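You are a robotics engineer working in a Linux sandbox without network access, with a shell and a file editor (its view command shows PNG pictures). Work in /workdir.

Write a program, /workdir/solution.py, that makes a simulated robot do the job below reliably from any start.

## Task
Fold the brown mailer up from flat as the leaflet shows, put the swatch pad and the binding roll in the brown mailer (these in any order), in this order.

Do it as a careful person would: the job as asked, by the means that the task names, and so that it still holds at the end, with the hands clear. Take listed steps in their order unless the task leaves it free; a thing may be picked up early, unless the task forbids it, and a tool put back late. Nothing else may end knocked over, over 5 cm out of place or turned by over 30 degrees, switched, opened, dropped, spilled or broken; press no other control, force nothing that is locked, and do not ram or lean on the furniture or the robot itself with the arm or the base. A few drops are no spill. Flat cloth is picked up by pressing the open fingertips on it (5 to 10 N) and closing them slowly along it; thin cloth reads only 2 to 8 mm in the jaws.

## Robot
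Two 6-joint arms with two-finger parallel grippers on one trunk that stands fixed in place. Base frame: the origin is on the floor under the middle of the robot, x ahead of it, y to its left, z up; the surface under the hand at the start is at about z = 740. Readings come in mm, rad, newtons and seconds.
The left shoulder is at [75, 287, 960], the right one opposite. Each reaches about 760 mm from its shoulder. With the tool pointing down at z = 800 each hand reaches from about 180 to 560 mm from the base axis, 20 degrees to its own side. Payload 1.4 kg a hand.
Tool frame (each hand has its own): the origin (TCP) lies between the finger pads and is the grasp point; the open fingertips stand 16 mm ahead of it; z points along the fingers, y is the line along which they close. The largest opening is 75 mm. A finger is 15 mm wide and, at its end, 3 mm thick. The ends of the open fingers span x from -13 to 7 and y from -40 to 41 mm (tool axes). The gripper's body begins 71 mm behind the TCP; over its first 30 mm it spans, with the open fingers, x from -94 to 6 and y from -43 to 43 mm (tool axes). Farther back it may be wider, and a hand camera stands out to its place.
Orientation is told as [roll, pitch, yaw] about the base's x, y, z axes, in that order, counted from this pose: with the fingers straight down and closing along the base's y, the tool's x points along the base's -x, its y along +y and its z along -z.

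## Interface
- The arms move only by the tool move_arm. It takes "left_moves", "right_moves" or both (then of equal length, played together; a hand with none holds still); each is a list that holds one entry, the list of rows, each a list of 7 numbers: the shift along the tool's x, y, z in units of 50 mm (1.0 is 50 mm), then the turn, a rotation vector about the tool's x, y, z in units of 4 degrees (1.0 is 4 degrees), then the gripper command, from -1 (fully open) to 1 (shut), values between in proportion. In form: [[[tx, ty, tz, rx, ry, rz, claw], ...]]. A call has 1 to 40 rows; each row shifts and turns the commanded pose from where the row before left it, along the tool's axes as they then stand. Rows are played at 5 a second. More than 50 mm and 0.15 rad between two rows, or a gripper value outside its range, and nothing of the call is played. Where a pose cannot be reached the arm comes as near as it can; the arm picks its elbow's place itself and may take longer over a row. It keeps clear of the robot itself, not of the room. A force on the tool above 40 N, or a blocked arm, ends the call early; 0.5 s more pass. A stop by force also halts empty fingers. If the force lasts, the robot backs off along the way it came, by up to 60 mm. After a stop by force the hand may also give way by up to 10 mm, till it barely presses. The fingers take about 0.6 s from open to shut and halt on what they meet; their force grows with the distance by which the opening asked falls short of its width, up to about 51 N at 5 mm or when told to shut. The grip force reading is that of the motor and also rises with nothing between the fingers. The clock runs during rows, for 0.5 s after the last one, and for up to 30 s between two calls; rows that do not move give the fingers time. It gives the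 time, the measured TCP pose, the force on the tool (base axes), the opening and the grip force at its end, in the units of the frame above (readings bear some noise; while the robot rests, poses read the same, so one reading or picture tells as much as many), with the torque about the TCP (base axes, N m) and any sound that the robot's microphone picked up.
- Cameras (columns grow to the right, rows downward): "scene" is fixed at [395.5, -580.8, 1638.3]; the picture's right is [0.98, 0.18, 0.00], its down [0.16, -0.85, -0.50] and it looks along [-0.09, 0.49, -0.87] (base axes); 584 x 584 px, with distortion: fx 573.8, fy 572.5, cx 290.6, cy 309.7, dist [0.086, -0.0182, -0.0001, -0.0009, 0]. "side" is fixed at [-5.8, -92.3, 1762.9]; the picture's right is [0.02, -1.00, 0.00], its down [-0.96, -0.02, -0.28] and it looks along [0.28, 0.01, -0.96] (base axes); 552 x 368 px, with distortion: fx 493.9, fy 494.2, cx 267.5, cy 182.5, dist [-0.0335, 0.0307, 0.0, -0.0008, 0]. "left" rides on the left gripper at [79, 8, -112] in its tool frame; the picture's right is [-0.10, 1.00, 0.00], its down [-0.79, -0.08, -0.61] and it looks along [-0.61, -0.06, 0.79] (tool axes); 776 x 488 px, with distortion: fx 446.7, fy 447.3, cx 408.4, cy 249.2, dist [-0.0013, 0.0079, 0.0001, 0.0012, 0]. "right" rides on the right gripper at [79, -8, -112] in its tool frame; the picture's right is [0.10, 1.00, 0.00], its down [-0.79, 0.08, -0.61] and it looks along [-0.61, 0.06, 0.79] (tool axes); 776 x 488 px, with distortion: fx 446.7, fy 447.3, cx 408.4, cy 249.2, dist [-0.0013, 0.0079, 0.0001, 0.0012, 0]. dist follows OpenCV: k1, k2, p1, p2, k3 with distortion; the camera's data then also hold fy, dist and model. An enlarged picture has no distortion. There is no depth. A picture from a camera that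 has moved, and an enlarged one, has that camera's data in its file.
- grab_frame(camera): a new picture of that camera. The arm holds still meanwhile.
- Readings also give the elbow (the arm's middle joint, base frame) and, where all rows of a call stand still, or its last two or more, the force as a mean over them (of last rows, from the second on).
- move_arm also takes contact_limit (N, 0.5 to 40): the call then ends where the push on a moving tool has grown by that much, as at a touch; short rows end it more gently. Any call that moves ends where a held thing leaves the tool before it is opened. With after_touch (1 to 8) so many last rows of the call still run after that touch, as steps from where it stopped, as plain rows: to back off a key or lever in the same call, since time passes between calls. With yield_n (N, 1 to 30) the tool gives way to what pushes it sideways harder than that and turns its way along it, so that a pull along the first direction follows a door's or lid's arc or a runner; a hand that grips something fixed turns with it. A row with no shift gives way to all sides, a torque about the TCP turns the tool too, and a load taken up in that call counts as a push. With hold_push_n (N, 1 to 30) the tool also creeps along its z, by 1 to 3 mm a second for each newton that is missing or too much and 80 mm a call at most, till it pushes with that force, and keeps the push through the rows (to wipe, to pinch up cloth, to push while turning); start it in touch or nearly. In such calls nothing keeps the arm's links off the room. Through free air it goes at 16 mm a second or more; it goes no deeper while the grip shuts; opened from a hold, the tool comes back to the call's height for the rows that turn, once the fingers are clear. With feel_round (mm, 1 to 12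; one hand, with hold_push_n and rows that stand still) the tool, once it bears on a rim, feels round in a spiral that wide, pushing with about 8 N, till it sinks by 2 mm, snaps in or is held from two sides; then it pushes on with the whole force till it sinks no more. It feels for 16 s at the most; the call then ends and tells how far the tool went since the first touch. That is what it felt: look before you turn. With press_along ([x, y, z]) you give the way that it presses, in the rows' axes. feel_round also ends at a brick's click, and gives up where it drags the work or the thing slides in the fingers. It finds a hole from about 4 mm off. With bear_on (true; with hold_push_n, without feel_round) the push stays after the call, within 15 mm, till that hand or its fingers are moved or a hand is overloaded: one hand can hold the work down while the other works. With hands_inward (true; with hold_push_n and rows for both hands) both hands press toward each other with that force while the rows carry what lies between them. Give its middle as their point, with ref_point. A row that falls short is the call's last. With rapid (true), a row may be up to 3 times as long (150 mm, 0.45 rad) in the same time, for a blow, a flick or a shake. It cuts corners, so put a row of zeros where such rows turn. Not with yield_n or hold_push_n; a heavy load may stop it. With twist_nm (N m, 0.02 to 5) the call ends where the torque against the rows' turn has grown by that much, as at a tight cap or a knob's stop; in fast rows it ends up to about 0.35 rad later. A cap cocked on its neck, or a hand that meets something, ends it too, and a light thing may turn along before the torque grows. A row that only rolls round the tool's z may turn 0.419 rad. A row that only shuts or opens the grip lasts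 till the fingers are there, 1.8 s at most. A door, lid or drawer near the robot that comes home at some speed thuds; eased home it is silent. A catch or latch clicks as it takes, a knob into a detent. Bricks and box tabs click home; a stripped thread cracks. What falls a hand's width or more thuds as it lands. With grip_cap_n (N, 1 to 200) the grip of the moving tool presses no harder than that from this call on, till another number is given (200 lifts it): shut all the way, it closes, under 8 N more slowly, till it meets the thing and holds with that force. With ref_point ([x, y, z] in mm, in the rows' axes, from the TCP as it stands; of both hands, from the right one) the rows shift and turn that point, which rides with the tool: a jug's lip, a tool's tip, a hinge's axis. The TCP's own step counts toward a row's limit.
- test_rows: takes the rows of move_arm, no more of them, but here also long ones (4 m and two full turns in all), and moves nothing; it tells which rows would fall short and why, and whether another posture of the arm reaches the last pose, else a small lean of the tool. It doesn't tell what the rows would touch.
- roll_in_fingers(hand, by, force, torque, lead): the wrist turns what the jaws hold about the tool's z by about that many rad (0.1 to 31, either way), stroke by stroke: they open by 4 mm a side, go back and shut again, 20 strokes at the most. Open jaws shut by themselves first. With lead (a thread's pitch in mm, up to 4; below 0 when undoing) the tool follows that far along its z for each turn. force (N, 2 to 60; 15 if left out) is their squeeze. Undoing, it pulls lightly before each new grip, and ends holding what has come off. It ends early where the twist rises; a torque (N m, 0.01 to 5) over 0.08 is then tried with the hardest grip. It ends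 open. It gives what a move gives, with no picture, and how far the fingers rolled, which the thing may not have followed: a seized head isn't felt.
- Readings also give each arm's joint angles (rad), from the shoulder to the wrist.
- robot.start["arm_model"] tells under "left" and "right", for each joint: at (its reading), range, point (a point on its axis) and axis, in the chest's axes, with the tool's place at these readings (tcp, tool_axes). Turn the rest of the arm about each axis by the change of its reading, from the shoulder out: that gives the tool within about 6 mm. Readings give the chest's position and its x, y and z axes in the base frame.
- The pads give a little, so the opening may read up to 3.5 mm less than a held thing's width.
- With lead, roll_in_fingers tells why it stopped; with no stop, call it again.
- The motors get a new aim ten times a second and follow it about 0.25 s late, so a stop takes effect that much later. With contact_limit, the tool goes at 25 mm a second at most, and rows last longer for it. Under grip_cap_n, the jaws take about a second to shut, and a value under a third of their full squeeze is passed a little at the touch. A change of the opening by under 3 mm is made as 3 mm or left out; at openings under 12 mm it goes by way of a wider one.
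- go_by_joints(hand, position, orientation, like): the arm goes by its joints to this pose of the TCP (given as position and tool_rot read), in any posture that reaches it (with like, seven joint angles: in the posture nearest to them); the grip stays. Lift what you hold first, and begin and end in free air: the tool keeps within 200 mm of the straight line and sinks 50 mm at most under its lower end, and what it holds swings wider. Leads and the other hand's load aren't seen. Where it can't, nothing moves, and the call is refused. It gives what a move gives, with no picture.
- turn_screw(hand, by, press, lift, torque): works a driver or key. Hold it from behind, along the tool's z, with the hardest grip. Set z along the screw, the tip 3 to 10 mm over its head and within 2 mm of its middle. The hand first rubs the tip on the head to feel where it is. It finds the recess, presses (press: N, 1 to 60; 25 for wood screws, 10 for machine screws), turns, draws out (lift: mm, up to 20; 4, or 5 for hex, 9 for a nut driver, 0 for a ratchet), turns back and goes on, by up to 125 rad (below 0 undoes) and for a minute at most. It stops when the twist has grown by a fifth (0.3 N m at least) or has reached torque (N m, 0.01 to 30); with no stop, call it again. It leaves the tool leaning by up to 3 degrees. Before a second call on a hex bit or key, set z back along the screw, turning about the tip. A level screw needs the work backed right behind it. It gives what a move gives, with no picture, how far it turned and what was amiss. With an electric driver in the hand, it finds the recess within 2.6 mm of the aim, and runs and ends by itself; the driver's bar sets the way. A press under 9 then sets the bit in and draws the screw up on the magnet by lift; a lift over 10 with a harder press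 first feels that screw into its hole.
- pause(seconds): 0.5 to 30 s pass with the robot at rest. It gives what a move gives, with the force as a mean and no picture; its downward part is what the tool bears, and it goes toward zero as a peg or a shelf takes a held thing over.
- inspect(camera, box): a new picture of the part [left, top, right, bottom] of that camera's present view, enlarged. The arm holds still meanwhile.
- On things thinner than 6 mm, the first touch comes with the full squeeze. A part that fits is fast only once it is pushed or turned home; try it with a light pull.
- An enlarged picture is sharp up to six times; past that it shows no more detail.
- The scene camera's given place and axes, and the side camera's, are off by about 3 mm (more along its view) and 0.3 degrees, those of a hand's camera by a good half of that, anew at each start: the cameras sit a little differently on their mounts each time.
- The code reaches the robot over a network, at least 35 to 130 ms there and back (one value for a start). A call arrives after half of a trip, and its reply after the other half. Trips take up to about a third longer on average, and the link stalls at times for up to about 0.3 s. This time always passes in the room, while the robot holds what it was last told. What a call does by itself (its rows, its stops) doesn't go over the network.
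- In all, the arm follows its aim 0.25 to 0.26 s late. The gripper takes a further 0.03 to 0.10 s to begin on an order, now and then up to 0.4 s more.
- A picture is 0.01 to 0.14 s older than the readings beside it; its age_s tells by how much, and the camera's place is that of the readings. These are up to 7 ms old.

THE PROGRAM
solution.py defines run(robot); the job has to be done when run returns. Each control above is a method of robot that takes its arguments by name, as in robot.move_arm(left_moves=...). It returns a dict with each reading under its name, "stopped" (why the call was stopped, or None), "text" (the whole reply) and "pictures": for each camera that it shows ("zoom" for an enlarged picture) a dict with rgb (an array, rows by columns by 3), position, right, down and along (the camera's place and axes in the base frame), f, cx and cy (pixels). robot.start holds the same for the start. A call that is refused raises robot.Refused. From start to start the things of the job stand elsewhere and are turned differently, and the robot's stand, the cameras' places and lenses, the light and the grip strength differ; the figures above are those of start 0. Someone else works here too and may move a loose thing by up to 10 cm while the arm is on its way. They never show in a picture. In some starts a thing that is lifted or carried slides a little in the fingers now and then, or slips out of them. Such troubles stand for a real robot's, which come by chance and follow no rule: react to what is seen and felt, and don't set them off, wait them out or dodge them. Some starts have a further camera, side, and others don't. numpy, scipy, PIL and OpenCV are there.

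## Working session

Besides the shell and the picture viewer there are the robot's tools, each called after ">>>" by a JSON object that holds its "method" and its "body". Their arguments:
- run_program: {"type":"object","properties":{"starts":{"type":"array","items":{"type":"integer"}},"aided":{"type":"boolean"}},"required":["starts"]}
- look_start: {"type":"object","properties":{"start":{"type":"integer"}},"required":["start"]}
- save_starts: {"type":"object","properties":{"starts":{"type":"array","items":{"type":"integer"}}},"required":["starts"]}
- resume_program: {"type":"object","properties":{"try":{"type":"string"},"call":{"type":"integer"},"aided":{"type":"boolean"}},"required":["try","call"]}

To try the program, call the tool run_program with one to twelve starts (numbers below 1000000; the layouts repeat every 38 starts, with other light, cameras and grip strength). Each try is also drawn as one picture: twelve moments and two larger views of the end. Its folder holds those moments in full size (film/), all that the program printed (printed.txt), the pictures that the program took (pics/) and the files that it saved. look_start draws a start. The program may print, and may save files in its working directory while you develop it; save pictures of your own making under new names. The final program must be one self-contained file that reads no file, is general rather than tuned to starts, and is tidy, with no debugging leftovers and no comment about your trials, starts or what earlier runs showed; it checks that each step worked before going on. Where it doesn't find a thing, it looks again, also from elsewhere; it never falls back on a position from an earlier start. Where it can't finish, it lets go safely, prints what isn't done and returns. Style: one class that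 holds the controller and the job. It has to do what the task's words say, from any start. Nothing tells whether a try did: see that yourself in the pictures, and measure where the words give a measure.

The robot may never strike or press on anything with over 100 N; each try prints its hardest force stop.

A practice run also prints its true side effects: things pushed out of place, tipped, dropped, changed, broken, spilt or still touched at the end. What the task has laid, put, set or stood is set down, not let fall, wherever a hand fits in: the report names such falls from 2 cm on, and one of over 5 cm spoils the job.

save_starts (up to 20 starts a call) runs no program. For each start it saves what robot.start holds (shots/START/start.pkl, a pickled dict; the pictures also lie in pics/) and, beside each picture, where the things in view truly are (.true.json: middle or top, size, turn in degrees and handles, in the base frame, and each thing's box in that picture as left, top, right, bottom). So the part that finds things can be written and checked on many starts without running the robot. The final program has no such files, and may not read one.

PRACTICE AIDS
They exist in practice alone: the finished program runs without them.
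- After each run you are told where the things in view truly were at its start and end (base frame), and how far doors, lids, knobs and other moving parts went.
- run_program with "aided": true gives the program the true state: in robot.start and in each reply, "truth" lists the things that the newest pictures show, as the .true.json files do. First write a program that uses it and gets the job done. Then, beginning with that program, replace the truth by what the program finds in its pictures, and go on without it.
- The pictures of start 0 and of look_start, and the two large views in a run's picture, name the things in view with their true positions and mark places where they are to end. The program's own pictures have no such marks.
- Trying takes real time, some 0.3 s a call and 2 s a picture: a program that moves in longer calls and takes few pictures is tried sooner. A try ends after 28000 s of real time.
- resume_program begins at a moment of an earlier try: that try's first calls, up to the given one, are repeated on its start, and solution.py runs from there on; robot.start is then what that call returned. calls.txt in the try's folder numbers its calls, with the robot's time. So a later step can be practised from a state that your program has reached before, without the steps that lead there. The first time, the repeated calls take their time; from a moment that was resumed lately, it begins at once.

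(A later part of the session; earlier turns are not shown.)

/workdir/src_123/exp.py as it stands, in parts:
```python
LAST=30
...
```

>>> {"method": "run_program", "body": {"starts": [0,20,28,5,22,1,7,16], "aided": true}}

```text
start 0: the program ran to its end; ended at 1213 s after 682 calls; force stops 0; side effects: none; picture: runs/124_start0/film.png
truly, at the start (base frame, mm): brown mailer middle [264.0, 113.0, 741.0], turned -97.0 degrees; swatch pad middle [365.0, -191.0, 752.0], turned 107.0 degrees; brown mailer inside top [268.0, 113.0, 743.0], turned -97.0 degrees; binding roll middle [259.0, -192.0, 756.0], turned -101.0 degrees; brown mailer front wall middle [171.0, 124.0, 741.0], turned to 0.0 degrees (shut 90.0, open 0.0); brown mailer right outer wall middle [248.0, -18.0, 741.0], turned to 0.0 degrees (shut 90.0, open 0.0); brown mailer back wall middle [356.0, 102.0, 741.0], turned to -0.0 degrees (shut 90.0, open 0.0); tray middle [289.0, -385.0, 767.0], turned -90.0 degrees; brown mailer right front ear middle [157.0, -4.0, 741.0], turned to -0.0 degrees (shut 90.0, open 0.0); brown mailer right wall top middle [244.0, -51.0, 741.0], turned to 0.0 degrees (shut 90.0, open 0.0); brown mailer right back ear middle [340.0, -25.0, 741.0], turned to 0.0 degrees (shut 90.0, open 0.0); brown mailer right inner wall middle [240.0, -82.0, 741.0], turned to 0.0 degrees (shut 90.0, open 0.0); brown mailer left outer wall middle [279.0, 245.0, 741.0], turned to 0.0 degrees (shut 90.0, open 0.0); brown mailer left front ear middle [188.0, 252.0, 741.0], turned to -0.0 degrees (shut 90.0, open 0.0); brown mailer left back ear middle [370.0, 230.0, 741.0], turned to 0.0 degrees (shut 90.0, open 0.0); brown mailer lid middle [447.0, 91.0, 741.0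], turned to -0.0 degrees (shut 90.0, open 0.0)
truly, at the end (base frame, mm): brown mailer middle [392.0, 132.0, 741.0], turned -89.0 degrees; swatch pad middle [399.0, 101.0, 755.0], turned 0.0 degrees; brown mailer inside top [396.0, 132.0, 743.0], turned -89.0 degrees; binding roll middle [382.0, 176.0, 759.0], turned -101.0 degrees; brown mailer right lid wing middle [460.0, 19.0, 864.0], turned to 0.1 degrees (shut 90.0, open 0.0); brown mailer right wall top middle [394.0, 31.0, 800.0], turned to 89.3 degrees (shut 90.0, open 0.0); brown mailer right outer wall middle [394.0, 28.0, 771.0], turned to 89.5 degrees (shut 90.0, open 0.0); brown mailer right inner wall middle [394.0, 35.0, 771.0], turned to 90.2 degrees (shut 90.0, open 0.0); brown mailer right back ear middle [429.0, 32.0, 770.0], turned to 89.6 degrees (shut 90.0, open 0.0); brown mailer tuck flap middle [459.0, 133.0, 950.0], turned to 0.8 degrees (shut 90.0, open 0.0); brown mailer lid middle [458.0, 133.0, 862.0], turned to -0.6 degrees (shut 90.0, open 0.0); brown mailer front wall middle [327.0, 130.0, 770.0], turned to 89.2 degrees (shut 90.0, open 0.0); brown mailer left lid wing middle [454.0, 246.0, 864.0], turned to 5.5 degrees (shut 90.0, open 0.0); brown mailer back wall middle [456.0, 133.0, 771.0], turned to 89.4 degrees (shut 90.0, open 0.0); brown mailer left wall top middle [390.0, 232.0, 800.0], turned to 82.1 degrees (shut 90.0, open 0.0); brown mailer left front ear middle [354.0, 231.0, 770.0], turned to 89.6 degrees (shut 90.0, open 0.0)
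truly, parts that move: brown mailer front wall turns from 90 (shut) to 0 (open) degrees: 0 at the start, 0 to 147 on the way, 89.2 at the end; brown mailer right outer wall turns from 90 (shut) to 0 (open) degrees: 0 at the start, 0 to 90.4 on the way, 89.5 at the end; brown mailer back wall turns from 90 (shut) to 0 (open) degrees: -0 at the start, -0.2 to 150.7 on the way, 89.4 at the end; brown mailer right front ear turns from 90 (shut) to 0 (open) degrees: -0 at the start, -28.3 to 151 on the way, 89.6 at the end; brown mailer right wall top turns from 90 (shut) to 0 (open) degrees: 0 at the start, 0 to 112.7 on the way, 89.3 at the end; brown mailer right back ear turns from 90 (shut) to 0 (open) degrees: 0 at the start, -44.4 to 152 on the way, 89.6 at the end; brown mailer right inner wall turns from 90 (shut) to 0 (open) degrees: 0 at the start, -0.1 to 111.2 on the way, 90.2 at the end; brown mailer left outer wall turns from 90 (shut) to 0 (open) degrees: 0 at the start, 0 to 90.5 on the way, 89.6 at the end

start 20: the program ran to its end; ended at 1549 s after 888 calls; force stops 5, the hardest at 42 N; side effects: none; picture: runs/124_start20/film.png
truly, at the start (base frame, mm): brown mailer middle [426.0, 260.0, 741.0], turned -70.0 degrees; swatch pad middle [574.0, -34.0, 752.0], turned 54.0 degrees; brown mailer inside top [430.0, 261.0, 743.0], turned -70.0 degrees; binding roll middle [428.0, -23.0, 756.0], turned -144.0 degrees; brown mailer front wall middle [339.0, 228.0, 741.0], turned to 0.0 degrees (shut 90.0, open 0.0); brown mailer left front ear middle [296.0, 349.0, 741.0], turned to -0.0 degrees (shut 90.0, open 0.0); brown mailer left outer wall middle [381.0, 384.0, 741.0], turned to 0.0 degrees (shut 90.0, open 0.0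); brown mailer right front ear middle [383.0, 108.0, 741.0], turned to -0.0 degrees (shut 90.0, open 0.0); cloth middle [480.0, -579.0, 741.0], its own corners [[345.0, -392.0, 741.0], [346.0, -752.0, 742.0], [606.0, -761.0, 741.0], [606.0, -401.0, 741.0]], 100% lying open; brown mailer left wall top middle [370.0, 415.0, 741.0], turned to 0.0 degrees (shut 90.0, open 0.0); brown mailer right outer wall middle [471.0, 135.0, 741.0], turned to 0.0 degrees (shut 90.0, open 0.0); brown mailer left inner wall middle [359.0, 445.0, 741.0], turned to 0.0 degrees (shut 90.0, open 0.0); tray middle [489.0, -235.0, 767.0], turned -90.0 degrees; brown mailer back wall middle [514.0, 291.0, 741.0], turned to -0.0 degrees (shut 90.0, open 0.0); brown mailer right wall top middle [482.0, 105.0, 741.0], turned to 0.0 degrees (shut 90.0, open 0.0); brown mailer left back ear middle [469.0, 412.0, 741.0], turned to 0.0 degrees (shut 90.0, open 0.0)
truly, at the end (base frame, mm): brown mailer middle [411.0, 160.0, 741.0], turned -78.0 degrees; swatch pad middle [414.0, 124.0, 755.0], turned 12.0 degrees; brown mailer inside top [415.0, 161.0, 743.0], turned -78.0 degrees; binding roll middle [401.0, 200.0, 759.0], turned 15.0 degrees; brown mailer right lid wing middle [498.0, 63.0, 864.0], turned to 0.4 degrees (shut 90.0, open 0.0); brown mailer right wall top middle [432.0, 62.0, 800.0], turned to 88.3 degrees (shut 90.0, open 0.0); brown mailer right outer wall middle [433.0, 59.0, 771.0], turned to 89.5 degrees (shut 90.0, open 0.0); brown mailer right front ear middle [397.0, 54.0, 770.0], turned to 89.6 degrees (shut 90.0, open 0.0); brown mailer right inner wall middle [432.0, 66.0, 771.0], turned to 91.0 degrees (shut 90.0, open 0.0); brown mailer right back ear middle [467.0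, 70.0, 769.0], turned to 89.6 degrees (shut 90.0, open 0.0); brown mailer tuck flap middle [474.0, 174.0, 950.0], turned to 0.1 degrees (shut 90.0, open 0.0); brown mailer lid middle [474.0, 174.0, 862.0], turned to -0.0 degrees (shut 90.0, open 0.0); brown mailer front wall middle [348.0, 146.0, 770.0], turned to 89.3 degrees (shut 90.0, open 0.0); brown mailer left lid wing middle [449.0, 284.0, 864.0], turned to 3.3 degrees (shut 90.0, open 0.0); brown mailer left wall top middle [390.0, 258.0, 800.0], turned to 86.6 degrees (shut 90.0, open 0.0); brown mailer back wall middle [474.0, 174.0, 771.0], turned to 89.7 degrees (shut 90.0, open 0.0)
truly, parts that move: brown mailer front wall turns from 90 (shut) to 0 (open) degrees: 0 at the start, 0 to 150.8 on the way, 89.3 at the end; brown mailer left front ear turns from 90 (shut) to 0 (open) degrees: -0 at the start, -44.6 to 156.6 on the way, 89.6 at the end; brown mailer left outer wall turns from 90 (shut) to 0 (open) degrees: 0 at the start, 0 to 90.5 on the way, 89.5 at the end; brown mailer right front ear turns from 90 (shut) to 0 (open) degrees: -0 at the start, -44.6 to 148.8 on the way, 89.6 at the end; brown mailer left wall top turns from 90 (shut) to 0 (open) degrees: 0 at the start, 0 to 107.8 on the way, 86.6 at the end; brown mailer right outer wall turns from 90 (shut) to 0 (open) degrees: 0 at the start, 0 to 90.4 on the way, 89.5 at the end; brown mailer left inner wall turns from 90 (shut) to 0 (open) degrees: 0 at the start, -0.3 to 109.8 on the way, 92.7 at the end; brown mailer back wall turns from 90 (shut) to 0 (open) degrees: -0 at the start, -0.1 to 148.6 on the way, 89.7 at the end

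start 28: the program ran to its end; ended at 1482 s after 900 calls; force stops 2, the hardest at 40 N; side effects: mailer is still touched; picture: runs/124_start28/film.png
truly, at the start (base frame, mm): brown mailer middle [342.0, 189.0, 741.0], turned -65.0 degrees; swatch pad middle [400.0, -65.0, 752.0], turned 21.0 degrees; brown mailer inside top [345.0, 190.0, 743.0], turned -65.0 degrees; binding roll middle [240.0, -64.0, 756.0], turned -55.0 degrees; tray middle [289.0, -335.0, 767.0], turned -90.0 degrees; brown mailer left outer wall middle [285.0, 309.0, 741.0], turned to 0.0 degrees (shut 90.0, open 0.0); brown mailer front wall middle [258.0, 149.0, 741.0], turned to 0.0 degrees (shut 90.0, open 0.0); brown mailer back wall middle [426.0, 228.0, 741.0], turned to -0.0 degrees (shut 90.0, open 0.0); brown mailer left wall top middle [271.0, 338.0, 741.0], turned to 0.0 degrees (shut 90.0, open 0.0); brown mailer left front ear middle [204.0, 266.0, 741.0], turned to -0.0 degrees (shut 90.0, open 0.0); brown mailer left back ear middle [370.0, 344.0, 741.0], turned to 0.0 degrees (shut 90.0, open 0.0); brown mailer left inner wall middle [258.0, 367.0, 741.0], turned to 0.0 degrees (shut 90.0, open 0.0); green tag middle [455.0, -520.0, 780.0], turned -90.0 degrees; brown mailer right outer wall middle [398.0, 69.0, 741.0], turned to 0.0 degrees (shut 90.0, open 0.0); brown mailer lid middle [509.0, 267.0, 741.0], turned to -0.0 degrees (shut 90.0, open 0.0); brown mailer right front ear middle [313.0, 33.0, 741.0], turned to -0.0 degrees (shut 90.0, open 0.0)
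truly, at the end (base frame, mm): brown mailer middle [383.0, 183.0, 741.0], turned -82.0 degrees; swatch pad middle [343.0, -135.0, 752.0], turned -58.0 degrees; brown mailer inside top [387.0, 184.0, 743.0], turned -82.0 degrees; binding roll middle [240.0, -64.0, 756.0], turned -55.0 degrees; brown mailer right back ear middle [436.0, 85.0, 771.0], turned to 79.7 degrees (shut 90.0, open 0.0); brown mailer right front ear middle [361.0, 71.0, 771.0], turned to 74.1 degrees (shut 90.0, open 0.0); brown mailer back wall middle [449.0, 193.0, 771.0], turned to 86.4 degrees (shut 90.0, open 0.0); brown mailer front wall middle [318.0, 174.0, 770.0], turned to 86.9 degrees (shut 90.0, open 0.0); brown mailer right outer wall middle [402.0, 52.0, 742.0], turned to 0.1 degrees (shut 90.0, open 0.0); brown mailer right wall top middle [407.0, 20.0, 742.0], turned to -0.1 degrees (shut 90.0, open 0.0); brown mailer lid middle [454.0, 194.0, 862.0], turned to -0.1 degrees (shut 90.0, open 0.0); brown mailer right lid wing middle [471.0, 81.0, 863.0], turned to 0.0 degrees (shut 90.0, open 0.0); brown mailer right inner wall middle [412.0, -11.0, 742.0], turned to -0.1 degrees (shut 90.0, open 0.0); brown mailer left front ear middle [333.0, 275.0, 771.0], turned to 92.9 degrees (shut 90.0, open 0.0); brown mailer left back ear middle [406.0, 287.0, 771.0], turned to 90.4 degrees (shut 90.0, open 0.0); brown mailer left wall top middle [363.0, 321.0, 791.0], turned to 35.5 degrees (shut 90.0, open 0.0)
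truly, parts that move: brown mailer left outer wall turns from 90 (shut) to 0 (open) degrees: 0 at the start, -0.1 to 91.9 on the way, 52.6 at the end; brown mailer front wall turns from 90 (shut) to 0 (open) degrees: 0 at the start, 0 to 149.8 on the way, 86.9 at the end; brown mailer back wall turns from 90 (shut) to 0 (open) degrees: -0 at the start, -0.1 to 149.8 on the way, 86.4 at the end; brown mailer left wall top turns from 90 (shut) to 0 (open) degrees: 0 at the start, 0 to 62.4 on the way, 35.5 at the end; brown mailer left front ear turns from 90 (shut) to 0 (open) degrees: -0 at the start, -41 to 155.3 on the way, 92.9 at the end; brown mailer left back ear turns from 90 (shut) to 0 (open) degrees: 0 at the start, -40.9 to 156.1 on the way, 90.4 at the end; brown mailer left inner wall turns from 90 (shut) to 0 (open) degrees: 0 at the start, -0.1 to 136.6 on the way, 77.9 at the end; brown mailer right outer wall turns from 90 (shut) to 0 (open) degrees: 0 at the start, 0 to 2.3 on the way, 0.1 at the end

start 5: the program ran to its end; ended at 1225 s after 661 calls; force stops 0; side effects: none; picture: runs/124_start5/film.png
truly, at the start (base frame, mm): brown mailer middle [385.0, 141.0, 741.0], turned -86.0 degrees; swatch pad middle [573.0, -130.0, 752.0], turned -44.0 degrees; brown mailer inside top [389.0, 141.0, 743.0], turned -86.0 degrees; binding roll middle [434.0, -136.0, 756.0], turned 24.0 degrees; brown mailer front wall middle [292.0, 134.0, 741.0], turned to 0.0 degrees (shut 90.0, open 0.0); brown mailer right front ear middle [303.0, 6.0, 741.0], turned to -0.0 degrees (shut 90.0, open 0.0); brown mailer right outer wall middle [395.0, 9.0, 741.0], turned to 0.0 degrees (shut 90.0, open 0.0); brown mailer left front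 ear middle [283.0, 262.0, 741.0], turned to -0.0 degrees (shut 90.0, open 0.0); brown mailer left outer wall middle [374.0, 273.0, 741.0], turned to 0.0 degrees (shut 90.0, open 0.0); brown mailer right wall top middle [397.0, -23.0, 741.0], turned to 0.0 degrees (shut 90.0, open 0.0); brown mailer back wall middle [477.0, 148.0, 741.0], turned to -0.0 degrees (shut 90.0, open 0.0); brown mailer left wall top middle [372.0, 305.0, 741.0], turned to 0.0 degrees (shut 90.0, open 0.0); brown mailer right inner wall middle [400.0, -55.0, 741.0], turned to 0.0 degrees (shut 90.0, open 0.0); brown mailer right back ear middle [486.0, 20.0, 741.0], turned to 0.0 degrees (shut 90.0, open 0.0); brown mailer left back ear middle [466.0, 276.0, 741.0], turned to 0.0 degrees (shut 90.0, open 0.0); brown mailer left inner wall middle [369.0, 337.0, 741.0], turned to 0.0 degrees (shut 90.0, open 0.0)
truly, at the end (base frame, mm): brown mailer middle [432.0, 132.0, 741.0], turned -83.0 degrees; swatch pad middle [431.0, 98.0, 755.0], turned 7.0 degrees; brown mailer inside top [436.0, 132.0, 743.0], turned -83.0 degrees; binding roll middle [422.0, 171.0, 759.0], turned -150.0 degrees; brown mailer right lid wing middle [511.0, 27.0, 864.0], turned to 0.0 degrees (shut 90.0, open 0.0); brown mailer right wall top middle [444.0, 32.0, 800.0], turned to 82.4 degrees (shut 90.0, open 0.0); brown mailer right outer wall middle [444.0, 29.0, 771.0], turned to 89.6 degrees (shut 90.0, open 0.0); brown mailer right front ear middle [408.0, 28.0, 770.0], turned to 89.6 degrees (shut 90.0, open 0.0); brown mailer right inner wall middle [443.0, 36.0, 772.0], turned to 96.8 degrees (shut 90.0, open 0.0); brown mailer right back ear middle [479.0, 37.0, 770.0], turned to 89.6 degrees (shut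 90.0, open 0.0); brown mailer tuck flap middle [500.0, 140.0, 950.0], turned to 0.1 degrees (shut 90.0, open 0.0); brown mailer lid middle [497.0, 140.0, 862.0], turned to -0.8 degrees (shut 90.0, open 0.0); brown mailer front wall middle [368.0, 124.0, 770.0], turned to 89.4 degrees (shut 90.0, open 0.0); brown mailer left lid wing middle [482.0, 252.0, 864.0], turned to 4.1 degrees (shut 90.0, open 0.0); brown mailer back wall middle [496.0, 139.0, 771.0], turned to 89.3 degrees (shut 90.0, open 0.0); brown mailer left wall top middle [420.0, 231.0, 800.0], turned to 82.7 degrees (shut 90.0, open 0.0)
truly, parts that move: brown mailer front wall turns from 90 (shut) to 0 (open) degrees: 0 at the start, 0 to 147.3 on the way, 89.4 at the end; brown mailer right front ear turns from 90 (shut) to 0 (open) degrees: -0 at the start, -29.8 to 151.9 on the way, 89.6 at the end; brown mailer right outer wall turns from 90 (shut) to 0 (open) degrees: 0 at the start, 0 to 90.4 on the way, 89.6 at the end; brown mailer left front ear turns from 90 (shut) to 0 (open) degrees: -0 at the start, -29.8 to 156.9 on the way, 89.6 at the end; brown mailer left outer wall turns from 90 (shut) to 0 (open) degrees: 0 at the start, 0 to 90.5 on the way, 89.6 at the end; brown mailer right wall top turns from 90 (shut) to 0 (open) degrees: 0 at the start, -0.1 to 106.4 on the way, 82.4 at the end; brown mailer back wall turns from 90 (shut) to 0 (open) degrees: -0 at the start, -0.1 to 149.5 on the way, 89.3 at the end; brown mailer left wall top turns from 90 (shut) to 0 (open) degrees: 0 at the start, 0 to 112.9 on the way, 82.7 at the end

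start 22: the program ran to its end; ended at 1543 s after 858 calls; force stops 5, the hardest at 42 N; side effects: none; picture: runs/124_start22/film.png
truly, at the start (base frame, mm): brown mailer middle [412.0, 184.0, 741.0], turned -84.0 degrees; swatch pad middle [564.0, -143.0, 752.0], turned 28.0 degrees; brown mailer inside top [416.0, 185.0, 743.0], turned -84.0 degrees; binding roll middle [433.0, -139.0, 756.0], turned -16.0 degrees; brown mailer left inner wall middle [390.0, 380.0, 741.0], turned to 0.0 degrees (shut 90.0, open 0.0); brown mailer left front ear middle [307.0, 302.0, 741.0], turned to -0.0 degrees (shut 90.0, open 0.0); brown mailer left wall top middle [394.0, 348.0, 741.0], turned to 0.0 degrees (shut 90.0, open 0.0); brown mailer left outer wall middle [397.0, 316.0, 741.0], turned to 0.0 degrees (shut 90.0, open 0.0); tray middle [489.0, -335.0, 767.0], turned -90.0 degrees; brown mailer left back ear middle [489.0, 322.0, 741.0], turned to 0.0 degrees (shut 90.0, open 0.0); cloth middle [480.0, -679.0, 741.0], its own corners [[345.0, -492.0, 741.0], [346.0, -852.0, 742.0], [606.0, -861.0, 741.0], [605.0, -501.0, 741.0]], 100% lying open; brown mailer front wall middle [320.0, 174.0, 741.0], turned to 0.0 degrees (shut 90.0, open 0.0); green tag middle [655.0, -520.0, 780.0], turned -90.0 degrees; brown mailer left lid wing middle [585.0, 318.0, 741.0], turned to 0.0 degrees (shut 90.0, open 0.0)
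truly, at the end (base frame, mm): brown mailer middle [426.0, 121.0, 741.0], turned -77.0 degrees; swatch pad middle [439.0, 84.0, 755.0], turned 12.0 degrees; brown mailer inside top [430.0, 122.0, 743.0], turned -77.0 degrees; binding roll middle [417.0, 157.0, 759.0], turned 163.0 degrees; brown mailer right lid wing middle [519.0, 25.0, 863.0], turned to 0.1 degrees (shut 90.0, open 0.0); brown mailer right wall top middle [449.0, 23.0, 799.0], turned to 93.4 degrees (shut 90.0, open 0.0); brown mailer right outer wall middle [449.0, 20.0, 771.0], turned to 89.5 degrees (shut 90.0, open 0.0); brown mailer right front ear middle [414.0, 15.0, 770.0], turned to 89.6 degrees (shut 90.0, open 0.0); brown mailer right inner wall middle [448.0, 27.0, 771.0], turned to 85.9 degrees (shut 90.0, open 0.0); brown mailer right back ear middle [483.0, 31.0, 769.0], turned to 89.6 degrees (shut 90.0, open 0.0); brown mailer lid middle [494.0, 136.0, 862.0], turned to -3.9 degrees (shut 90.0, open 0.0); brown mailer tuck flap middle [500.0, 137.0, 949.0], turned to 0.0 degrees (shut 90.0, open 0.0); brown mailer front wall middle [364.0, 107.0, 770.0], turned to 89.2 degrees (shut 90.0, open 0.0); brown mailer back wall middle [489.0, 135.0, 771.0], turned to 89.6 degrees (shut 90.0, open 0.0); brown mailer left lid wing middle [466.0, 246.0, 864.0], turned to 7.2 degrees (shut 90.0, open 0.0); brown mailer left wall top middle [404.0, 219.0, 799.0], turned to 93.4 degrees (shut 90.0, open 0.0)
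truly, parts that move: brown mailer left inner wall turns from 90 (shut) to 0 (open) degrees: 0 at the start, -0.1 to 110.7 on the way, 85.9 at the end; brown mailer left front ear turns from 90 (shut) to 0 (open) degrees: -0 at the start, -17.8 to 155.3 on the way, 89.6 at the end; brown mailer left wall top turns from 90 (shut) to 0 (open) degrees: 0 at the start, 0 to 105.3 on the way, 93.4 at the end; brown mailer left outer wall turns from 90 (shut) to 0 (open) degrees: 0 at the start, 0 to 90.6 on the way, 89.5 at the end; brown mailer left back ear turns from 90 (shut) to 0 (open) degrees: 0 at the start, -56.7 to 158 on the way, 89.6 at the end; brown mailer front wall turns from 90 (shut) to 0 (open) degrees: 0 at the start, -4.9 to 142.6 on the way, 89.2 at the end; brown mailer left lid wing turns from 90 (shut) to 0 (open) degrees: 0 at the start, 0 to 18 on the way, 7.2 at the end; brown mailer right inner wall turns from 90 (shut) to 0 (open) degrees: 0 at the start, -0.4 to 104.7 on the way, 85.9 at the end

start 1: the program ran to its end; ended at 1631 s after 1040 calls; force stops 5, the hardest at 40 N; side effects: mailer is still touched; mailer front is still touched; picture: runs/124_start1/film.png
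truly, at the start (base frame, mm): brown mailer middle [464.0, 191.0, 741.0], turned -67.0 degrees; swatch pad middle [602.0, -92.0, 752.0], turned 32.0 degrees; brown mailer inside top [468.0, 192.0, 743.0], turned -67.0 degrees; binding roll middle [468.0, -134.0, 756.0], turned 87.0 degrees; brown mailer left front ear middle [329.0, 272.0, 741.0], turned to -0.0 degrees (shut 90.0, open 0.0); brown mailer front wall middle [379.0, 154.0, 741.0], turned to 0.0 degrees (shut 90.0, open 0.0); brown mailer left outer wall middle [412.0, 312.0, 741.0], turned to 0.0 degrees (shut 90.0, open 0.0); brown mailer left wall top middle [399.0, 342.0, 741.0], turned to 0.0 degrees (shut 90.0, open 0.0); brown mailer left inner wall middle [386.0, 371.0, 741.0], turned to 0.0 degrees (shut 90.0, open 0.0); tray middle [489.0, -335.0, 767.0], turned -90.0 degrees; brown mailer left back ear middle [497.0, 345.0, 741.0], turned to 0.0 degrees (shut 90.0, open 0.0); cloth middle [480.0, -679.0, 741.0], its own corners [[345.0, -492.0, 741.0], [346.0, -852.0, 742.0], [606.0, -861.0, 741.0], [605.0, -501.0, 741.0]], 100% lying open; brown mailer right front ear middle [431.0, 36.0, 741.0], turned to -0.0 degrees (shut 90.0, open 0.0); brown mailer back wall middle [550.0, 228.0, 741.0], turned to -0.0 degrees (shut 90.0, open 0.0); brown mailer right outer wall middle [517.0, 69.0, 741.0], turned to 0.0 degrees (shut 90.0, open 0.0); green tag middle [655.0, -520.0, 780.0], turned -90.0 degrees
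truly, at the end (base frame, mm): brown mailer middle [429.0, 165.0, 741.0], turned -78.0 degrees; swatch pad middle [602.0, -92.0, 752.0], turned 32.0 degrees; brown mailer inside top [433.0, 166.0, 743.0], turned -78.0 degrees; binding roll middle [468.0, -134.0, 756.0], turned 87.0 degrees; brown mailer right back ear middle [487.0, 74.0, 772.0], turned to 86.6 degrees (shut 90.0, open 0.0); brown mailer right front ear middle [412.0, 53.0, 772.0], turned to 76.2 degrees (shut 90.0, open 0.0); brown mailer front wall middle [363.0, 152.0, 770.0], turned to 84.1 degrees (shut 90.0, open 0.0); brown mailer right outer wall middle [456.0, 36.0, 742.0], turned to 0.0 degrees (shut 90.0, open 0.0); brown mailer back wall middle [494.0, 179.0, 771.0], turned to 85.2 degrees (shut 90.0, open 0.0); brown mailer right wall top middle [462.0, 4.0, 742.0], turned to 0.0 degrees (shut 90.0, open 0.0); brown mailer lid middle [505.0, 181.0, 861.0], turned to -3.7 degrees (shut 90.0, open 0.0); brown mailer right lid wing middle [529.0, 70.0, 863.0], turned to -0.6 degrees (shut 90.0, open 0.0); brown mailer right inner wall middle [469.0, -27.0, 742.0], turned to -0.0 degrees (shut 90.0, open 0.0); brown mailer left front ear middle [371.0, 253.0, 772.0], turned to 95.1 degrees (shut 90.0, open 0.0); brown mailer left wall top middle [400.0, 301.0, 791.0], turned to 35.8 degrees (shut 90.0, open 0.0); brown mailer left back ear middle [445.0, 271.0, 772.0], turned to 89.6 degrees (shut 90.0, open 0.0)
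truly, parts that move: brown mailer left front ear turns from 90 (shut) to 0 (open) degrees: -0 at the start, -20.2 to 158.8 on the way, 95.1 at the end; brown mailer front wall turns from 90 (shut) to 0 (open) degrees: 0 at the start, -5.7 to 143.5 on the way, 84.1 at the end; brown mailer left outer wall turns from 90 (shut) to 0 (open) degrees: 0 at the start, -0.1 to 91 on the way, 52.3 at the end; brown mailer left wall top turns from 90 (shut) to 0 (open) degrees: 0 at the start, 0 to 63.1 on the way, 35.8 at the end; brown mailer left inner wall turns from 90 (shut) to 0 (open) degrees: 0 at the start, -0.1 to 133.7 on the way, 77.1 at the end; brown mailer left back ear turns from 90 (shut) to 0 (open) degrees: 0 at the start, -66.7 to 155.3 on the way, 89.6 at the end; brown mailer right front ear turns from 90 (shut) to 0 (open) degrees: -0 at the start, -20.2 to 154.6 on the way, 76.2 at the end; brown mailer back wall turns from 90 (shut) to 0 (open) degrees: -0 at the start, -1.2 to 157.3 on the way, 85.2 at the end

start 7: the program ran to its end; ended at 2252 s after 1355 calls; force stops 3, the hardest at 43 N; side effects: none; picture: runs/124_start7/film.png
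truly, at the start (base frame, mm): brown mailer middle [434.0, 243.0, 741.0], turned -45.0 degrees; swatch pad middle [412.0, -35.0, 752.0], turned -41.0 degrees; brown mailer inside top [437.0, 246.0, 743.0], turned -45.0 degrees; binding roll middle [292.0, -22.0, 756.0], turned -62.0 degrees; brown mailer left front ear middle [278.0, 268.0, 741.0], turned to -0.0 degrees (shut 90.0, open 0.0); brown mailer front wall middle [369.0, 177.0, 741.0], turned to 0.0 degrees (shut 90.0, open 0.0); brown mailer left outer wall middle [340.0, 336.0, 741.0], turned to 0.0 degrees (shut 90.0, open 0.0); brown mailer left wall top middle [317.0, 359.0, 741.0], turned to 0.0 degrees (shut 90.0, open 0.0); brown mailer left inner wall middle [294.0, 381.0, 741.0], turned to 0.0 degrees (shut 90.0, open 0.0); tray middle [389.0, -235.0, 767.0], turned -90.0 degrees; brown mailer left back ear middle [408.0, 398.0, 741.0], turned to 0.0 degrees (shut 90.0, open 0.0); brown mailer back wall middle [500.0, 309.0, 741.0], turned to -0.0 degrees (shut 90.0, open 0.0); cloth middle [380.0, -579.0, 741.0], its own corners [[245.0, -392.0, 741.0], [246.0, -752.0, 742.0], [506.0, -761.0, 741.0], [506.0, -401.0, 741.0]], 100% lying open; brown mailer right front ear middle [461.0, 87.0, 741.0], turned to -0.0 degrees (shut 90.0, open 0.0); green tag middle [555.0, -420.0, 780.0], turned -90.0 degrees; brown mailer right outer wall middle [528.0, 149.0, 741.0], turned to 0.0 degrees (shut 90.0, open 0.0)
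truly, at the end (base frame, mm): brown mailer middle [448.0, 256.0, 741.0], turned -71.0 degrees; swatch pad middle [384.0, 33.0, 766.0], turned -28.0 degrees; brown mailer inside top [452.0, 257.0, 743.0], turned -71.0 degrees; binding roll middle [424.0, 293.0, 759.0], turned -59.0 degrees; brown mailer left wall top middle [416.0, 351.0, 800.0], turned to 81.5 degrees (shut 90.0, open 0.0); brown mailer left lid wing middle [473.0, 384.0, 864.0], turned to 1.4 degrees (shut 90.0, open 0.0); brown mailer left front ear middle [382.0, 339.0, 770.0], turned to 89.6 degrees (shut 90.0, open 0.0); brown mailer left outer wall middle [414.0, 354.0, 771.0], turned to 89.6 degrees (shut 90.0, open 0.0); brown mailer left inner wall middle [417.0, 347.0, 772.0], turned to 97.7 degrees (shut 90.0, open 0.0); brown mailer left back ear middle [449.0, 362.0, 770.0], turned to 89.6 degrees (shut 90.0, open 0.0); brown mailer right wall top middle [480.0, 161.0, 799.0], turned to 92.5 degrees (shut 90.0, open 0.0); brown mailer right front ear middle [446.0, 150.0, 770.0], turned to 89.6 degrees (shut 90.0, open 0.0); brown mailer right lid wing middle [546.0, 169.0, 864.0], turned to 0.1 degrees (shut 90.0, open 0.0); brown mailer right outer wall middle [481.0, 158.0, 771.0], turned to 89.5 degrees (shut 90.0, open 0.0); brown mailer right inner wall middle [479.0, 165.0, 771.0], turned to 86.8 degrees (shut 90.0, open 0.0); tray middle [389.0, -235.0, 767.0], turned -90.0 degrees
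truly, parts that move: brown mailer left front ear turns from 90 (shut) to 0 (open) degrees: -0 at the start, -28.1 to 158.7 on the way, 89.6 at the end; brown mailer front wall turns from 90 (shut) to 0 (open) degrees: 0 at the start, 0 to 146.9 on the way, 89.4 at the end; brown mailer left outer wall turns from 90 (shut) to 0 (open) degrees: 0 at the start, 0 to 90.5 on the way, 89.6 at the end; brown mailer left wall top turns from 90 (shut) to 0 (open) degrees: 0 at the start, 0 to 112 on the way, 81.5 at the end; brown mailer left inner wall turns from 90 (shut) to 0 (open) degrees: 0 at the start, -0.1 to 111.9 on the way, 97.7 at the end; brown mailer left back ear turns from 90 (shut) to 0 (open) degrees: 0 at the start, -52.3 to 156.7 on the way, 89.6 at the end; brown mailer back wall turns from 90 (shut) to 0 (open) degrees: -0 at the start, -0.1 to 152.9 on the way, 89.5 at the end; brown mailer right front ear turns from 90 (shut) to 0 (open) degrees: -0 at the start, -28.1 to 150.5 on the way, 89.6 at the end

start 16: the program ran to its end; ended at 131 s after 52 calls; force stops 0; side effects: none; picture: runs/124_start16/film.png
truly, at the start (base frame, mm): brown mailer middle [325.0, 179.0, 741.0], turned -97.0 degrees; swatch pad middle [448.0, -40.0, 752.0], turned 0.0 degrees; brown mailer inside top [329.0, 178.0, 743.0], turned -97.0 degrees; binding roll middle [338.0, -111.0, 756.0], turned -30.0 degrees; brown mailer left outer wall middle [341.0, 310.0, 741.0], turned to 0.0 degrees (shut 90.0, open 0.0); brown mailer left front ear middle [250.0, 318.0, 741.0], turned to -0.0 degrees (shut 90.0, open 0.0); brown mailer front wall middle [233.0, 190.0, 741.0], turned to 0.0 degrees (shut 90.0, open 0.0); brown mailer left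 wall top middle [345.0, 343.0, 741.0], turned to 0.0 degrees (shut 90.0, open 0.0); brown mailer left inner wall middle [349.0, 374.0, 741.0], turned to 0.0 degrees (shut 90.0, open 0.0); brown mailer left back ear middle [432.0, 295.0, 741.0], turned to 0.0 degrees (shut 90.0, open 0.0); brown mailer back wall middle [418.0, 168.0, 741.0], turned to -0.0 degrees (shut 90.0, open 0.0); tray middle [389.0, -285.0, 767.0], turned -90.0 degrees; brown mailer right outer wall middle [309.0, 47.0, 741.0], turned to 0.0 degrees (shut 90.0, open 0.0); brown mailer right front ear middle [219.0, 63.0, 741.0], turned to -0.0 degrees (shut 90.0, open 0.0); cloth middle [380.0, -629.0, 741.0], its own corners [[245.0, -442.0, 741.0], [246.0, -802.0, 742.0], [506.0, -811.0, 741.0], [506.0, -451.0, 741.0]], 100% lying open; brown mailer left lid wing middle [524.0, 269.0, 741.0], turned to 0.0 degrees (shut 90.0, open 0.0)
truly, at the end (base frame, mm): brown mailer middle [325.0, 179.0, 741.0], turned -97.0 degrees; swatch pad middle [448.0, -40.0, 752.0], turned 0.0 degrees; brown mailer inside top [329.0, 178.0, 743.0], turned -97.0 degrees; binding roll middle [338.0, -111.0, 756.0], turned -30.0 degrees; brown mailer right inner wall middle [301.0, -16.0, 741.0], turned to 0.0 degrees (shut 90.0, open 0.0); brown mailer left inner wall middle [349.0, 374.0, 741.0], turned to 0.0 degrees (shut 90.0, open 0.0); brown mailer left wall top middle [345.0, 343.0, 741.0], turned to 0.0 degrees (shut 90.0, open 0.0); brown mailer left front ear middle [250.0, 318.0, 741.0], turned to -0.0 degrees (shut 90.0, open 0.0); brown mailer right wall top middle [305.0, 15.0, 741.0], turned to 0.0 degrees (shut 90.0, open 0.0); brown mailer left outer wall middle [341.0, 310.0, 741.0], turned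 to 0.0 degrees (shut 90.0, open 0.0); brown mailer right outer wall middle [309.0, 47.0, 741.0], turned to 0.0 degrees (shut 90.0, open 0.0); brown mailer right back ear middle [401.0, 40.0, 741.0], turned to 0.0 degrees (shut 90.0, open 0.0); brown mailer right front ear middle [219.0, 63.0, 741.0], turned to -0.0 degrees (shut 90.0, open 0.0); brown mailer left back ear middle [432.0, 295.0, 741.0], turned to 0.0 degrees (shut 90.0, open 0.0); brown mailer front wall middle [233.0, 190.0, 741.0], turned to 0.0 degrees (shut 90.0, open 0.0); brown mailer right lid wing middle [496.0, 44.0, 741.0], turned to 0.0 degrees (shut 90.0, open 0.0)
truly, parts that move: brown mailer left outer wall turns from 90 (shut) to 0 (open) degrees: 0 at the start, 0 to 0 on the way, 0 at the end; brown mailer left front ear turns from 90 (shut) to 0 (open) degrees: -0 at the start, -0 to -0 on the way, -0 at the end; brown mailer front wall turns from 90 (shut) to 0 (open) degrees: 0 at the start, 0 to 0 on the way, 0 at the end; brown mailer left wall top turns from 90 (shut) to 0 (open) degrees: 0 at the start, 0 to 0 on the way, 0 at the end; brown mailer left inner wall turns from 90 (shut) to 0 (open) degrees: 0 at the start, 0 to 0 on the way, 0 at the end; brown mailer left back ear turns from 90 (shut) to 0 (open) degrees: 0 at the start, 0 to 0 on the way, 0 at the end; brown mailer back wall turns from 90 (shut) to 0 (open) degrees: -0 at the start, -0 to -0 on the way, -0 at the end; brown mailer right outer wall turns from 90 (shut) to 0 (open) degrees: 0 at the start, 0 to 0 on the way, 0 at the end
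```

```bash
cd /workdir; cat > s.sh <<'E'
#!/bin/bash
# s.sh RUN: troubles and stages
for d in runs/$1*; do echo "## $d $(tail -c 300 $d/printed.txt | tr '\n' ' ' | cut -c1-150)"; grep -E "TROUBLE|EXC|== stage" $d/notes.txt | sed -E 's/ e\([^)]*\)//; s/\(the readings are from after the stop\); the commanded pose is now the measured one//; s/the force on the tool passed its limit//; s/a move ended early//; s/the crease of the (.*) panel does not stay folded.*/\1 not folded/; s/TROUBLE //; s/ F\([^)]*\)//' | awk '/== stage/{st=$3;t=$5;next}{print "  s" st " " substr($0,1,130)} END{print "  last stage " st " at " t}' | awk '{k=$1 $3 $4 $5 $6 $7; if(k==p){n++; if(n<3) print} else {if(n>2) print "   ... x" n; n=1; print}; p=k}'; done
E
cat > st.sh <<'E'
#!/bin/bash
# st.sh RUN_START FIRST LAST [exclude-regex]: notes of these stages
awk -v a=$2 -v b=$3 '/== stage/{s=$3} s>=a&&s<=b' runs/$1/notes.txt | grep -v -E "${4:-^$}" | sed -E 's/ e\([^)]*\)//; s/leg \[[^]]*\] \[[^]]*\]/leg/; s/ +/ /g' | cut -c1-${W:-110}
E
chmod +x st.sh; ./s.sh 124
```

```text
## runs/124_start0 
  s2 [167] front not folded
  last stage 25 at 1213.0
## runs/124_start1 
  s2 [153]  (stopped in row 3 (left hand):  at 40 N ): l(-100,63,6) g68/0   
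  s2 [181]  (stopped in row 3 (left hand):  at 40 N ): l(-92,66,6) g66/0  M[-1 -3  0] 
  s2 [205]  (stopped in row 7 (left hand):  at 40 N ): l(-92,66,7) g60/0  M[-1 -4  0] 
  s2 [246]  (stopped in row 3 (left hand):  at 40 N ): l(-88,64,8) g71/0 front=-6  UP9 
  s2 [272]  (stopped in row 3 (left hand):  at 40 N ): l(-90,64,9) g62/0   
  s15 [1037] the tabs of the left side do not click home: l(-70,219,149) g0/42 Li=77 M[ 2 -1 -2] 
  s15 [1103] the tabs of the left side do not click home: l(-71,221,147) g0/38 Li=77 M[3 2 0] 
   ... x10
  s15 EXC Trouble the tabs of the left side do not click home ['persist:1847']
  last stage 15 at 959.4
## runs/124_start16 
  s0 [63] the right hand cannot reach [ 372. -111.  885.]: l(-69,220,148) g75/0   
  s0 [67] the right hand cannot reach [357.  13. 886.]: r(-153,190,152) g75/0  M[-51   8  -9] 
   ... x10
  s0 EXC Trouble the right hand cannot reach [357.  13. 886.] ['persist:1847']
  last stage 0 at 0.0
## runs/124_start20 
  s3 [260]  (stopped in row 3 (left hand):  at 40 N ): l(87,112,4) g68/0  M[-1 -2  0] 
  s3 [318]  (stopped in row 5 (right hand):  at 40 N ): l(94,110,11) g55/0   
  s19 [1183]  (stopped in row 9 (right hand):  at 42 N ): r(-11,208,21) g74/0  M[ 3 -1  0] H(-3,1,31) 
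  s20 [1312]  (stopped in row 1 (left hand):  at 40 N ): r(-16,95,14) g8/54 Rt=68 Ri=112 Rbe=90 M[1 3 0] 
  s20 [1358]  (stopped in row 1 (left hand):  at 40 N ): r(-18,98,18) g8/54 Rt=73 Ri=107 M[3 0 0] 
  last stage 25 at 1549.1
## runs/124_start22 
  s2 [134]  (stopped in row 6 (left hand):  at 40 N ): l(-91,65,8) g60/0  M[-2 -3  0] 
  s2 [169]  (stopped in row 4 (left hand):  at 42 N ): l(-89,66,9) g70/0 front=-5  UP11 
  s2 [196]  (stopped in row 2 (left hand):  at 40 N ): l(-87,65,9) g62/0   
  s2 [220]  (stopped in row 3 (left hand):  at 40 N ): l(-91,66,8) g67/0   
  s2 [243]  (stopped in row 3 (left hand):  at 40 N ): l(-93,66,8) g67/0   
  s2 [292] front not folded
  s19 [1287] right outer not folded
  last stage 25 at 1543.2
## runs/124_start28 
  s15 [909]  (left hand out of reach, approached as far as the arm can): l(-13,103,19) g26/1 Lt=46 Li=121 Rbe=88 M[ 15  -3 -16] 
  s15 [990] the tabs of the left side do not click home: l(-69,220,147) g0/43 Lo=52 Lbe=93 Li=78  
  s15 [1059] the tabs of the left side do not click home: l(-68,220,148) g0/38 back=85 Li=78  
   ... x7
  s15 [1413]  (stopped in row 3 (right hand):  at 40 N ): r(0,49,8) g50/0 back=82 M[-4 -3 -3] 
  s15 [1482] the tabs of the left side do not click home: l(-71,220,150) g0/39 Lo=53 Lfe=93 Lbe=90 Li=78  
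  s15 EXC Trouble the tabs of the left side do not click home ['persist:1847']
  last stage 15 at 850.3
## runs/124_start5 
  last stage 25 at 1224.5
## runs/124_start7 
  s2 [193] front not folded
  s3 [287] back not folded
  s15 [1010] the tabs of the left side do not click home: l(-72,222,149) g0/34  M[12 -8 -6] 
  s19 [1192] the finger does not get under the side: r(-13,211,26) g75/0   
  s19 [1250] the finger does not get under the side: r(-15,213,25) g75/0   
  s19 [1306]  (stopped in row 10 (right hand):  at 43 N ): r(-14,212,22) g75/0  M[ 2 -5  1] 
  s19 [1327]  (stopped in row 2 (left hand):  at 40 N ): l(-2,44,11) g50/0  M[-6  8 -3] 
  s20 [1445]  (stopped in row 1 (left hand):  at 40 N ): r(-11,97,13) g8/51 Rt=69 Ri=111  
  s23 [1614] something is in the way: r(-144,-13,24) g24/24  M[ 56 102  -2] 
  s23 [1635] the binding roll is not to be seen: r(-76,291,168) g75/0  M[ 56 102  -2] 
  s23 [1662] the hand does not get over the swatch pad: r(-207,111,96) g75/0  M[ 0 -3  0] 
  s23 [1681] the binding roll is not to be seen: r(-92,284,130) g75/0  M[ 0 -3  0] 
  s23 [1720] the swatch pad is out of reach: r(-123,202,103) g65/0   
  s23 [1750] the binding roll is not to be seen: r(-91,288,126) g75/0   
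  s23 [1806] the swatch pad is out of reach: r(-123,204,102) g65/0   
  s23 [1833] the binding roll is not to be seen: r(-90,286,130) g75/0   
  s23 [1874] the hand does not get over the swatch pad: r(-119,208,96) g75/0   
  s23 [1894] the binding roll is not to be seen: r(-89,285,127) g75/0   
  s23 [1943] the swatch pad is out of reach: r(-123,202,103) g65/0   
  s23 [1972] the binding roll is not to be seen: r(-86,282,129) g75/0   
  s23 [2009] the swatch pad is out of reach: r(-122,202,104) g65/0   
  s23 [2034] the binding roll is not to be seen: r(-90,285,128) g75/0   
  s23 [2072] the swatch pad is out of reach: r(-121,203,102) g65/0   
  s23 [2098] the binding roll is not to be seen: r(-86,285,130) g75/0   
  s23 [2165] the swatch pad is out of reach: r(-129,195,104) g65/0   
  s23 [2190] the binding roll is not to be seen: r(-87,286,129) g75/0   
  s23 [2227] the swatch pad is out of reach: r(-118,204,103) g65/0   
  s23 [2252] the binding roll is not to be seen: r(-87,285,129) g75/0   
  s23 EXC Trouble the binding roll is not to be seen ['persist:1847']
  last stage 23 at 1557.5
```

```bash
cd /workdir; ./st.sh 124_start1 12 15 "lift[0-9]|leg" | head -75
```

```text
== stage 12 at 837.9
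[842] look68 n84 a0.97 back:78/81: l(-50,204,132) F(-2,0,0) g0/42 
[872] look69 n101 a0.94 back:92/92: l(-47,205,132) F(-2,0,0) g0/42 Lw=5 lid=-2 
== stage 13 at 876.5
[880] look70 n96 a0.99 front:78/78: l(-34,205,132) F(-2,0,-1) g75/0 
[909] look71 n92 a1.00 front:86/86: l(-39,205,132) F(2,0,0) g75/0 front=86 
== stage 14 at 912.0
[913] look72 n210 a0.94 Lo:-0/0: l(-69,220,147) F(0,0,-1) g75/0 
[915] look73 n41 a0.96 : l(-14,191,97) F(-2,0,0) g75/0 
[922] rim 4.4: l(-12,212,12) F(-1,17,20) g75/0 
[924] rim 6.9: l(-13,208,12) F(0,14,15) g75/1 
[925] rim 8.4: l(-13,203,13) F(-2,11,9) g75/0 
[936] held: l(-14,169,62) F(0,4,4) g75/1 Lt=16 Li=43 
[938] free: l(-12,218,57) F(-1,-1,1) g75/0 Lt=5 Li=20 
[945] under 5.2: l(-14,182,34) F(1,1,0) g75/0 
[949] up: l(-12,78,102) F(0,2,1) g75/0 Lo=59 Lt=19 Li=72 
[959] look74 n157 a0.85 Lo:39/31: l(-67,224,148) F(-2,0,-1) g75/0 Lo=31 Lt=8 Li=40 
== stage 15 at 959.4
[963] look75 n158 a0.88 : l(-69,223,147) F(-2,0,-1) g75/0 
[969] 160,64: l(-13,165,60) F(1,2,-1) g13/0 Lo=37 Li=42 
[971] 128,82: l(-13,134,78) F(2,1,-1) g13/0 Lo=62 Lt=10 Li=46 
[972] 101,89: l(-13,105,88) F(1,2,0) g13/0 Lo=78 Li=48 
[974] 86,85: l(-12,98,81) F(-1,8,3) g14/3 Lo=76 Lt=15 Li=66 back=89 Lw=12 
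[975] 76,77: l(-9,82,77) F(-2,2,2) g13/0 Lo=87 Lt=16 back=83 Lw=10 M[ 2 -1 -2] 
[976] 93,75: l(-9,101,74) F(2,0,2) g13/0 Lo=69 Lt=18 Li=83 M[ 2 -1 -2] 
[977] 107,68: l(-8,117,67) F(1,0,2) g13/0 Lo=52 Li=97 M[ 2 -1 -2] 
[978] 119,58: l(-8,132,57) F(1,2,7) g13/0 Lo=33 Li=106 Lbe=78 back=85 M[ 2 -1 -2] 
[980] 129,47: l(-7,140,46) F(1,0,3) g13/0 Lo=21 Li=118 Lbe=82 back=87 M[ 2 -1 -2] 
[985] held: l(-7,140,46) F(1,0,2) g13/0 Lt=16 Li=120 M[ 2 -1 -2] 
[986] 145,62: l(-12,153,60) F(0,1,-1) g13/0 Lo=25 Lt=10 Li=90 M[ 2 -1 -2] 
[988] 175,70: l(-12,182,66) F(-2,0,1) g13/0 Lo=31 Lt=8 Li=69 M[ 2 -1 -2] 
[992] 150,66: l(-14,174,38) F(1,1,-1) g66/0 M[ 2 -1 -2] 
[994] 122,74: l(-15,143,49) F(0,1,0) g63/0 Lo=56 Li=78 Lbe=85 M[ 2 -1 -2] 
[995] 104,77: l(-15,122,56) F(0,1,0) g57/0 Lo=67 Li=80 M[ 2 -1 -2] 
[996] 86,76: l(-14,102,60) F(-3,0,1) g50/1 Lo=72 Lt=10 Li=84 Lbe=87 M[ 2 -1 -2] 
[998] 68,70: l(-14,89,56) F(-1,5,2) g44/2 Lo=90 Lbe=92 M[ 2 -1 -2] 
[999] 67,59: l(-13,87,50) F(-1,2,2) g42/0 Lt=12 Li=102 M[ 2 -1 -2] 
[1000] 69,43: l(-13,89,38) F(-2,1,2) g35/1 Lt=15 Li=121 M[ 2 -1 -2] 
[1002] 73,30: l(-13,90,28) F(2,0,0) g32/0 Lfe=90 Li=133 Lbe=90 M[ 2 -1 -2] 
[1003] 85,23: l(-13,97,25) F(0,0,6) g22/4 Lt=26 M[ 2 -1 -2] 
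[1004] brush: l(-10,95,26) F(-1,0,1) g22/3 Lt=28 M[ 2 -1 -2] 
[1008] pinch: l(-12,100,23) F(2,1,2) g8/54 Lt=57 Li=122 M[ 2 -1 -2] 
[1012] regrip: l(-13,102,22) F(0,0,0) g9/22 M[ 2 -1 -2] 
[1014] slide26: l(-8,102,21) F(1,0,29) g9/22 Lt=60 Li=120 M[ 2 -1 -2] 
[1015] slide22: l(-9,102,20) F(-1,0,28) g9/22 M[ 2 -1 -2] 
[1016] slide19: l(-9,102,18) F(0,-1,29) g9/22 M[ 2 -1 -2] 
[1017] slide17: l(-9,102,17) F(-1,-1,29) g9/22 Lt=62 Li=118 M[ 2 -1 -2] 
[1018] slide15: l(-9,102,15) F(0,1,30) g9/22 M[ 2 -1 -2] 
[1020] slide13: l(-9,102,14) F(-2,-1,31) g9/24 M[ 2 -1 -2] 
[1032] press14: l(-13,100,66) F(-1,0,26) g0/42 Lo=51 Lt=36 Li=85 M[ 2 -1 -2] 
[1033] press22: l(-12,100,66) F(-1,-1,26) g0/42 M[ 2 -1 -2] 
[1037] TROUBLE the tabs of the left side do not click home: l(-70,219,149) F(1,1,0) g0/42 Li=77 M[ 2 -1 -2] 
[1044] look76 n186 a0.90 : l(-68,223,149) F(0,0,-1) g0/42 Rfe=89 M[-3 -2 0] 
[1055] hold: r(20,34,9) F(-6,4,25) g50/0 M[6 3 0] 
[1056] look77 n163 a0.94 : l(-74,218,149) F(1,1,0) g0/42 
[1060] 150,66: l(-15,172,39) F(0,0,-1) g66/0 
[1062] 122,74: l(-15,143,50) F(3,1,-1) g63/0 
[1063] 104,77: l(-16,122,57) F(0,0,0) g57/0 
[1065] 86,76: l(-16,102,58) F(0,1,-1) g50/0 Lo=73 
[1066] 68,70: l(-16,91,55) F(-2,3,-1) g45/2 Lo=90 
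[1068] 67,59: l(-16,89,49) F(1,1,-1) g42/1 Li=80 
[1070] 69,43: l(-16,91,38) F(3,3,1) g35/1 Lt=42 Li=96 
[1071] 73,30: l(-16,92,30) F(-1,2,2) g32/1 Lt=45 Li=105 
[1072] 85,23: l(-16,99,23) F(-2,1,1) g21/0 Lt=48 Li=116 
[1077] pinch: l(-17,102,19) F(0,1,0) g8/56 Lt=57 Li=122 
[1080] regrip: l(-19,104,17) F(2,0,1) g9/21 Lt=58 Li=121 
[1082] slide26: l(-16,104,16) F(0,0,29) g9/22 Lt=60 Li=119 
[1083] slide22: l(-16,104,14) F(-2,0,29) g9/22 
[1084] slide19: l(-16,104,13) F(-1,-1,29) g9/22 
[1085] slide17: l(-16,105,12) F(-2,-2,31) g9/21 Lt=62 Li=117 
[1098] press14: l(-11,99,67) F(1,0,23) g0/37 Lfe=92 Lo=52 Lt=36 Li=85 M[3 2 0] 
[1099] press22: l(-11,98,67) F(0,0,26) g0/38 M[3 2 0] 
[1103] TROUBLE the tabs of the left side do not click home: l(-71,221,147) F(0,1,0) g0/38 Li=77 M[3 2 0] 
[1110] look78 n217 a0.90 : r(-57,213,150) F(-2,0,0) g50/0 Rfe=85 back=86 lid=-4 
[1120] hold: r(17,35,10) F(-4,2,23) g50/0 M[5 5 0] 
```

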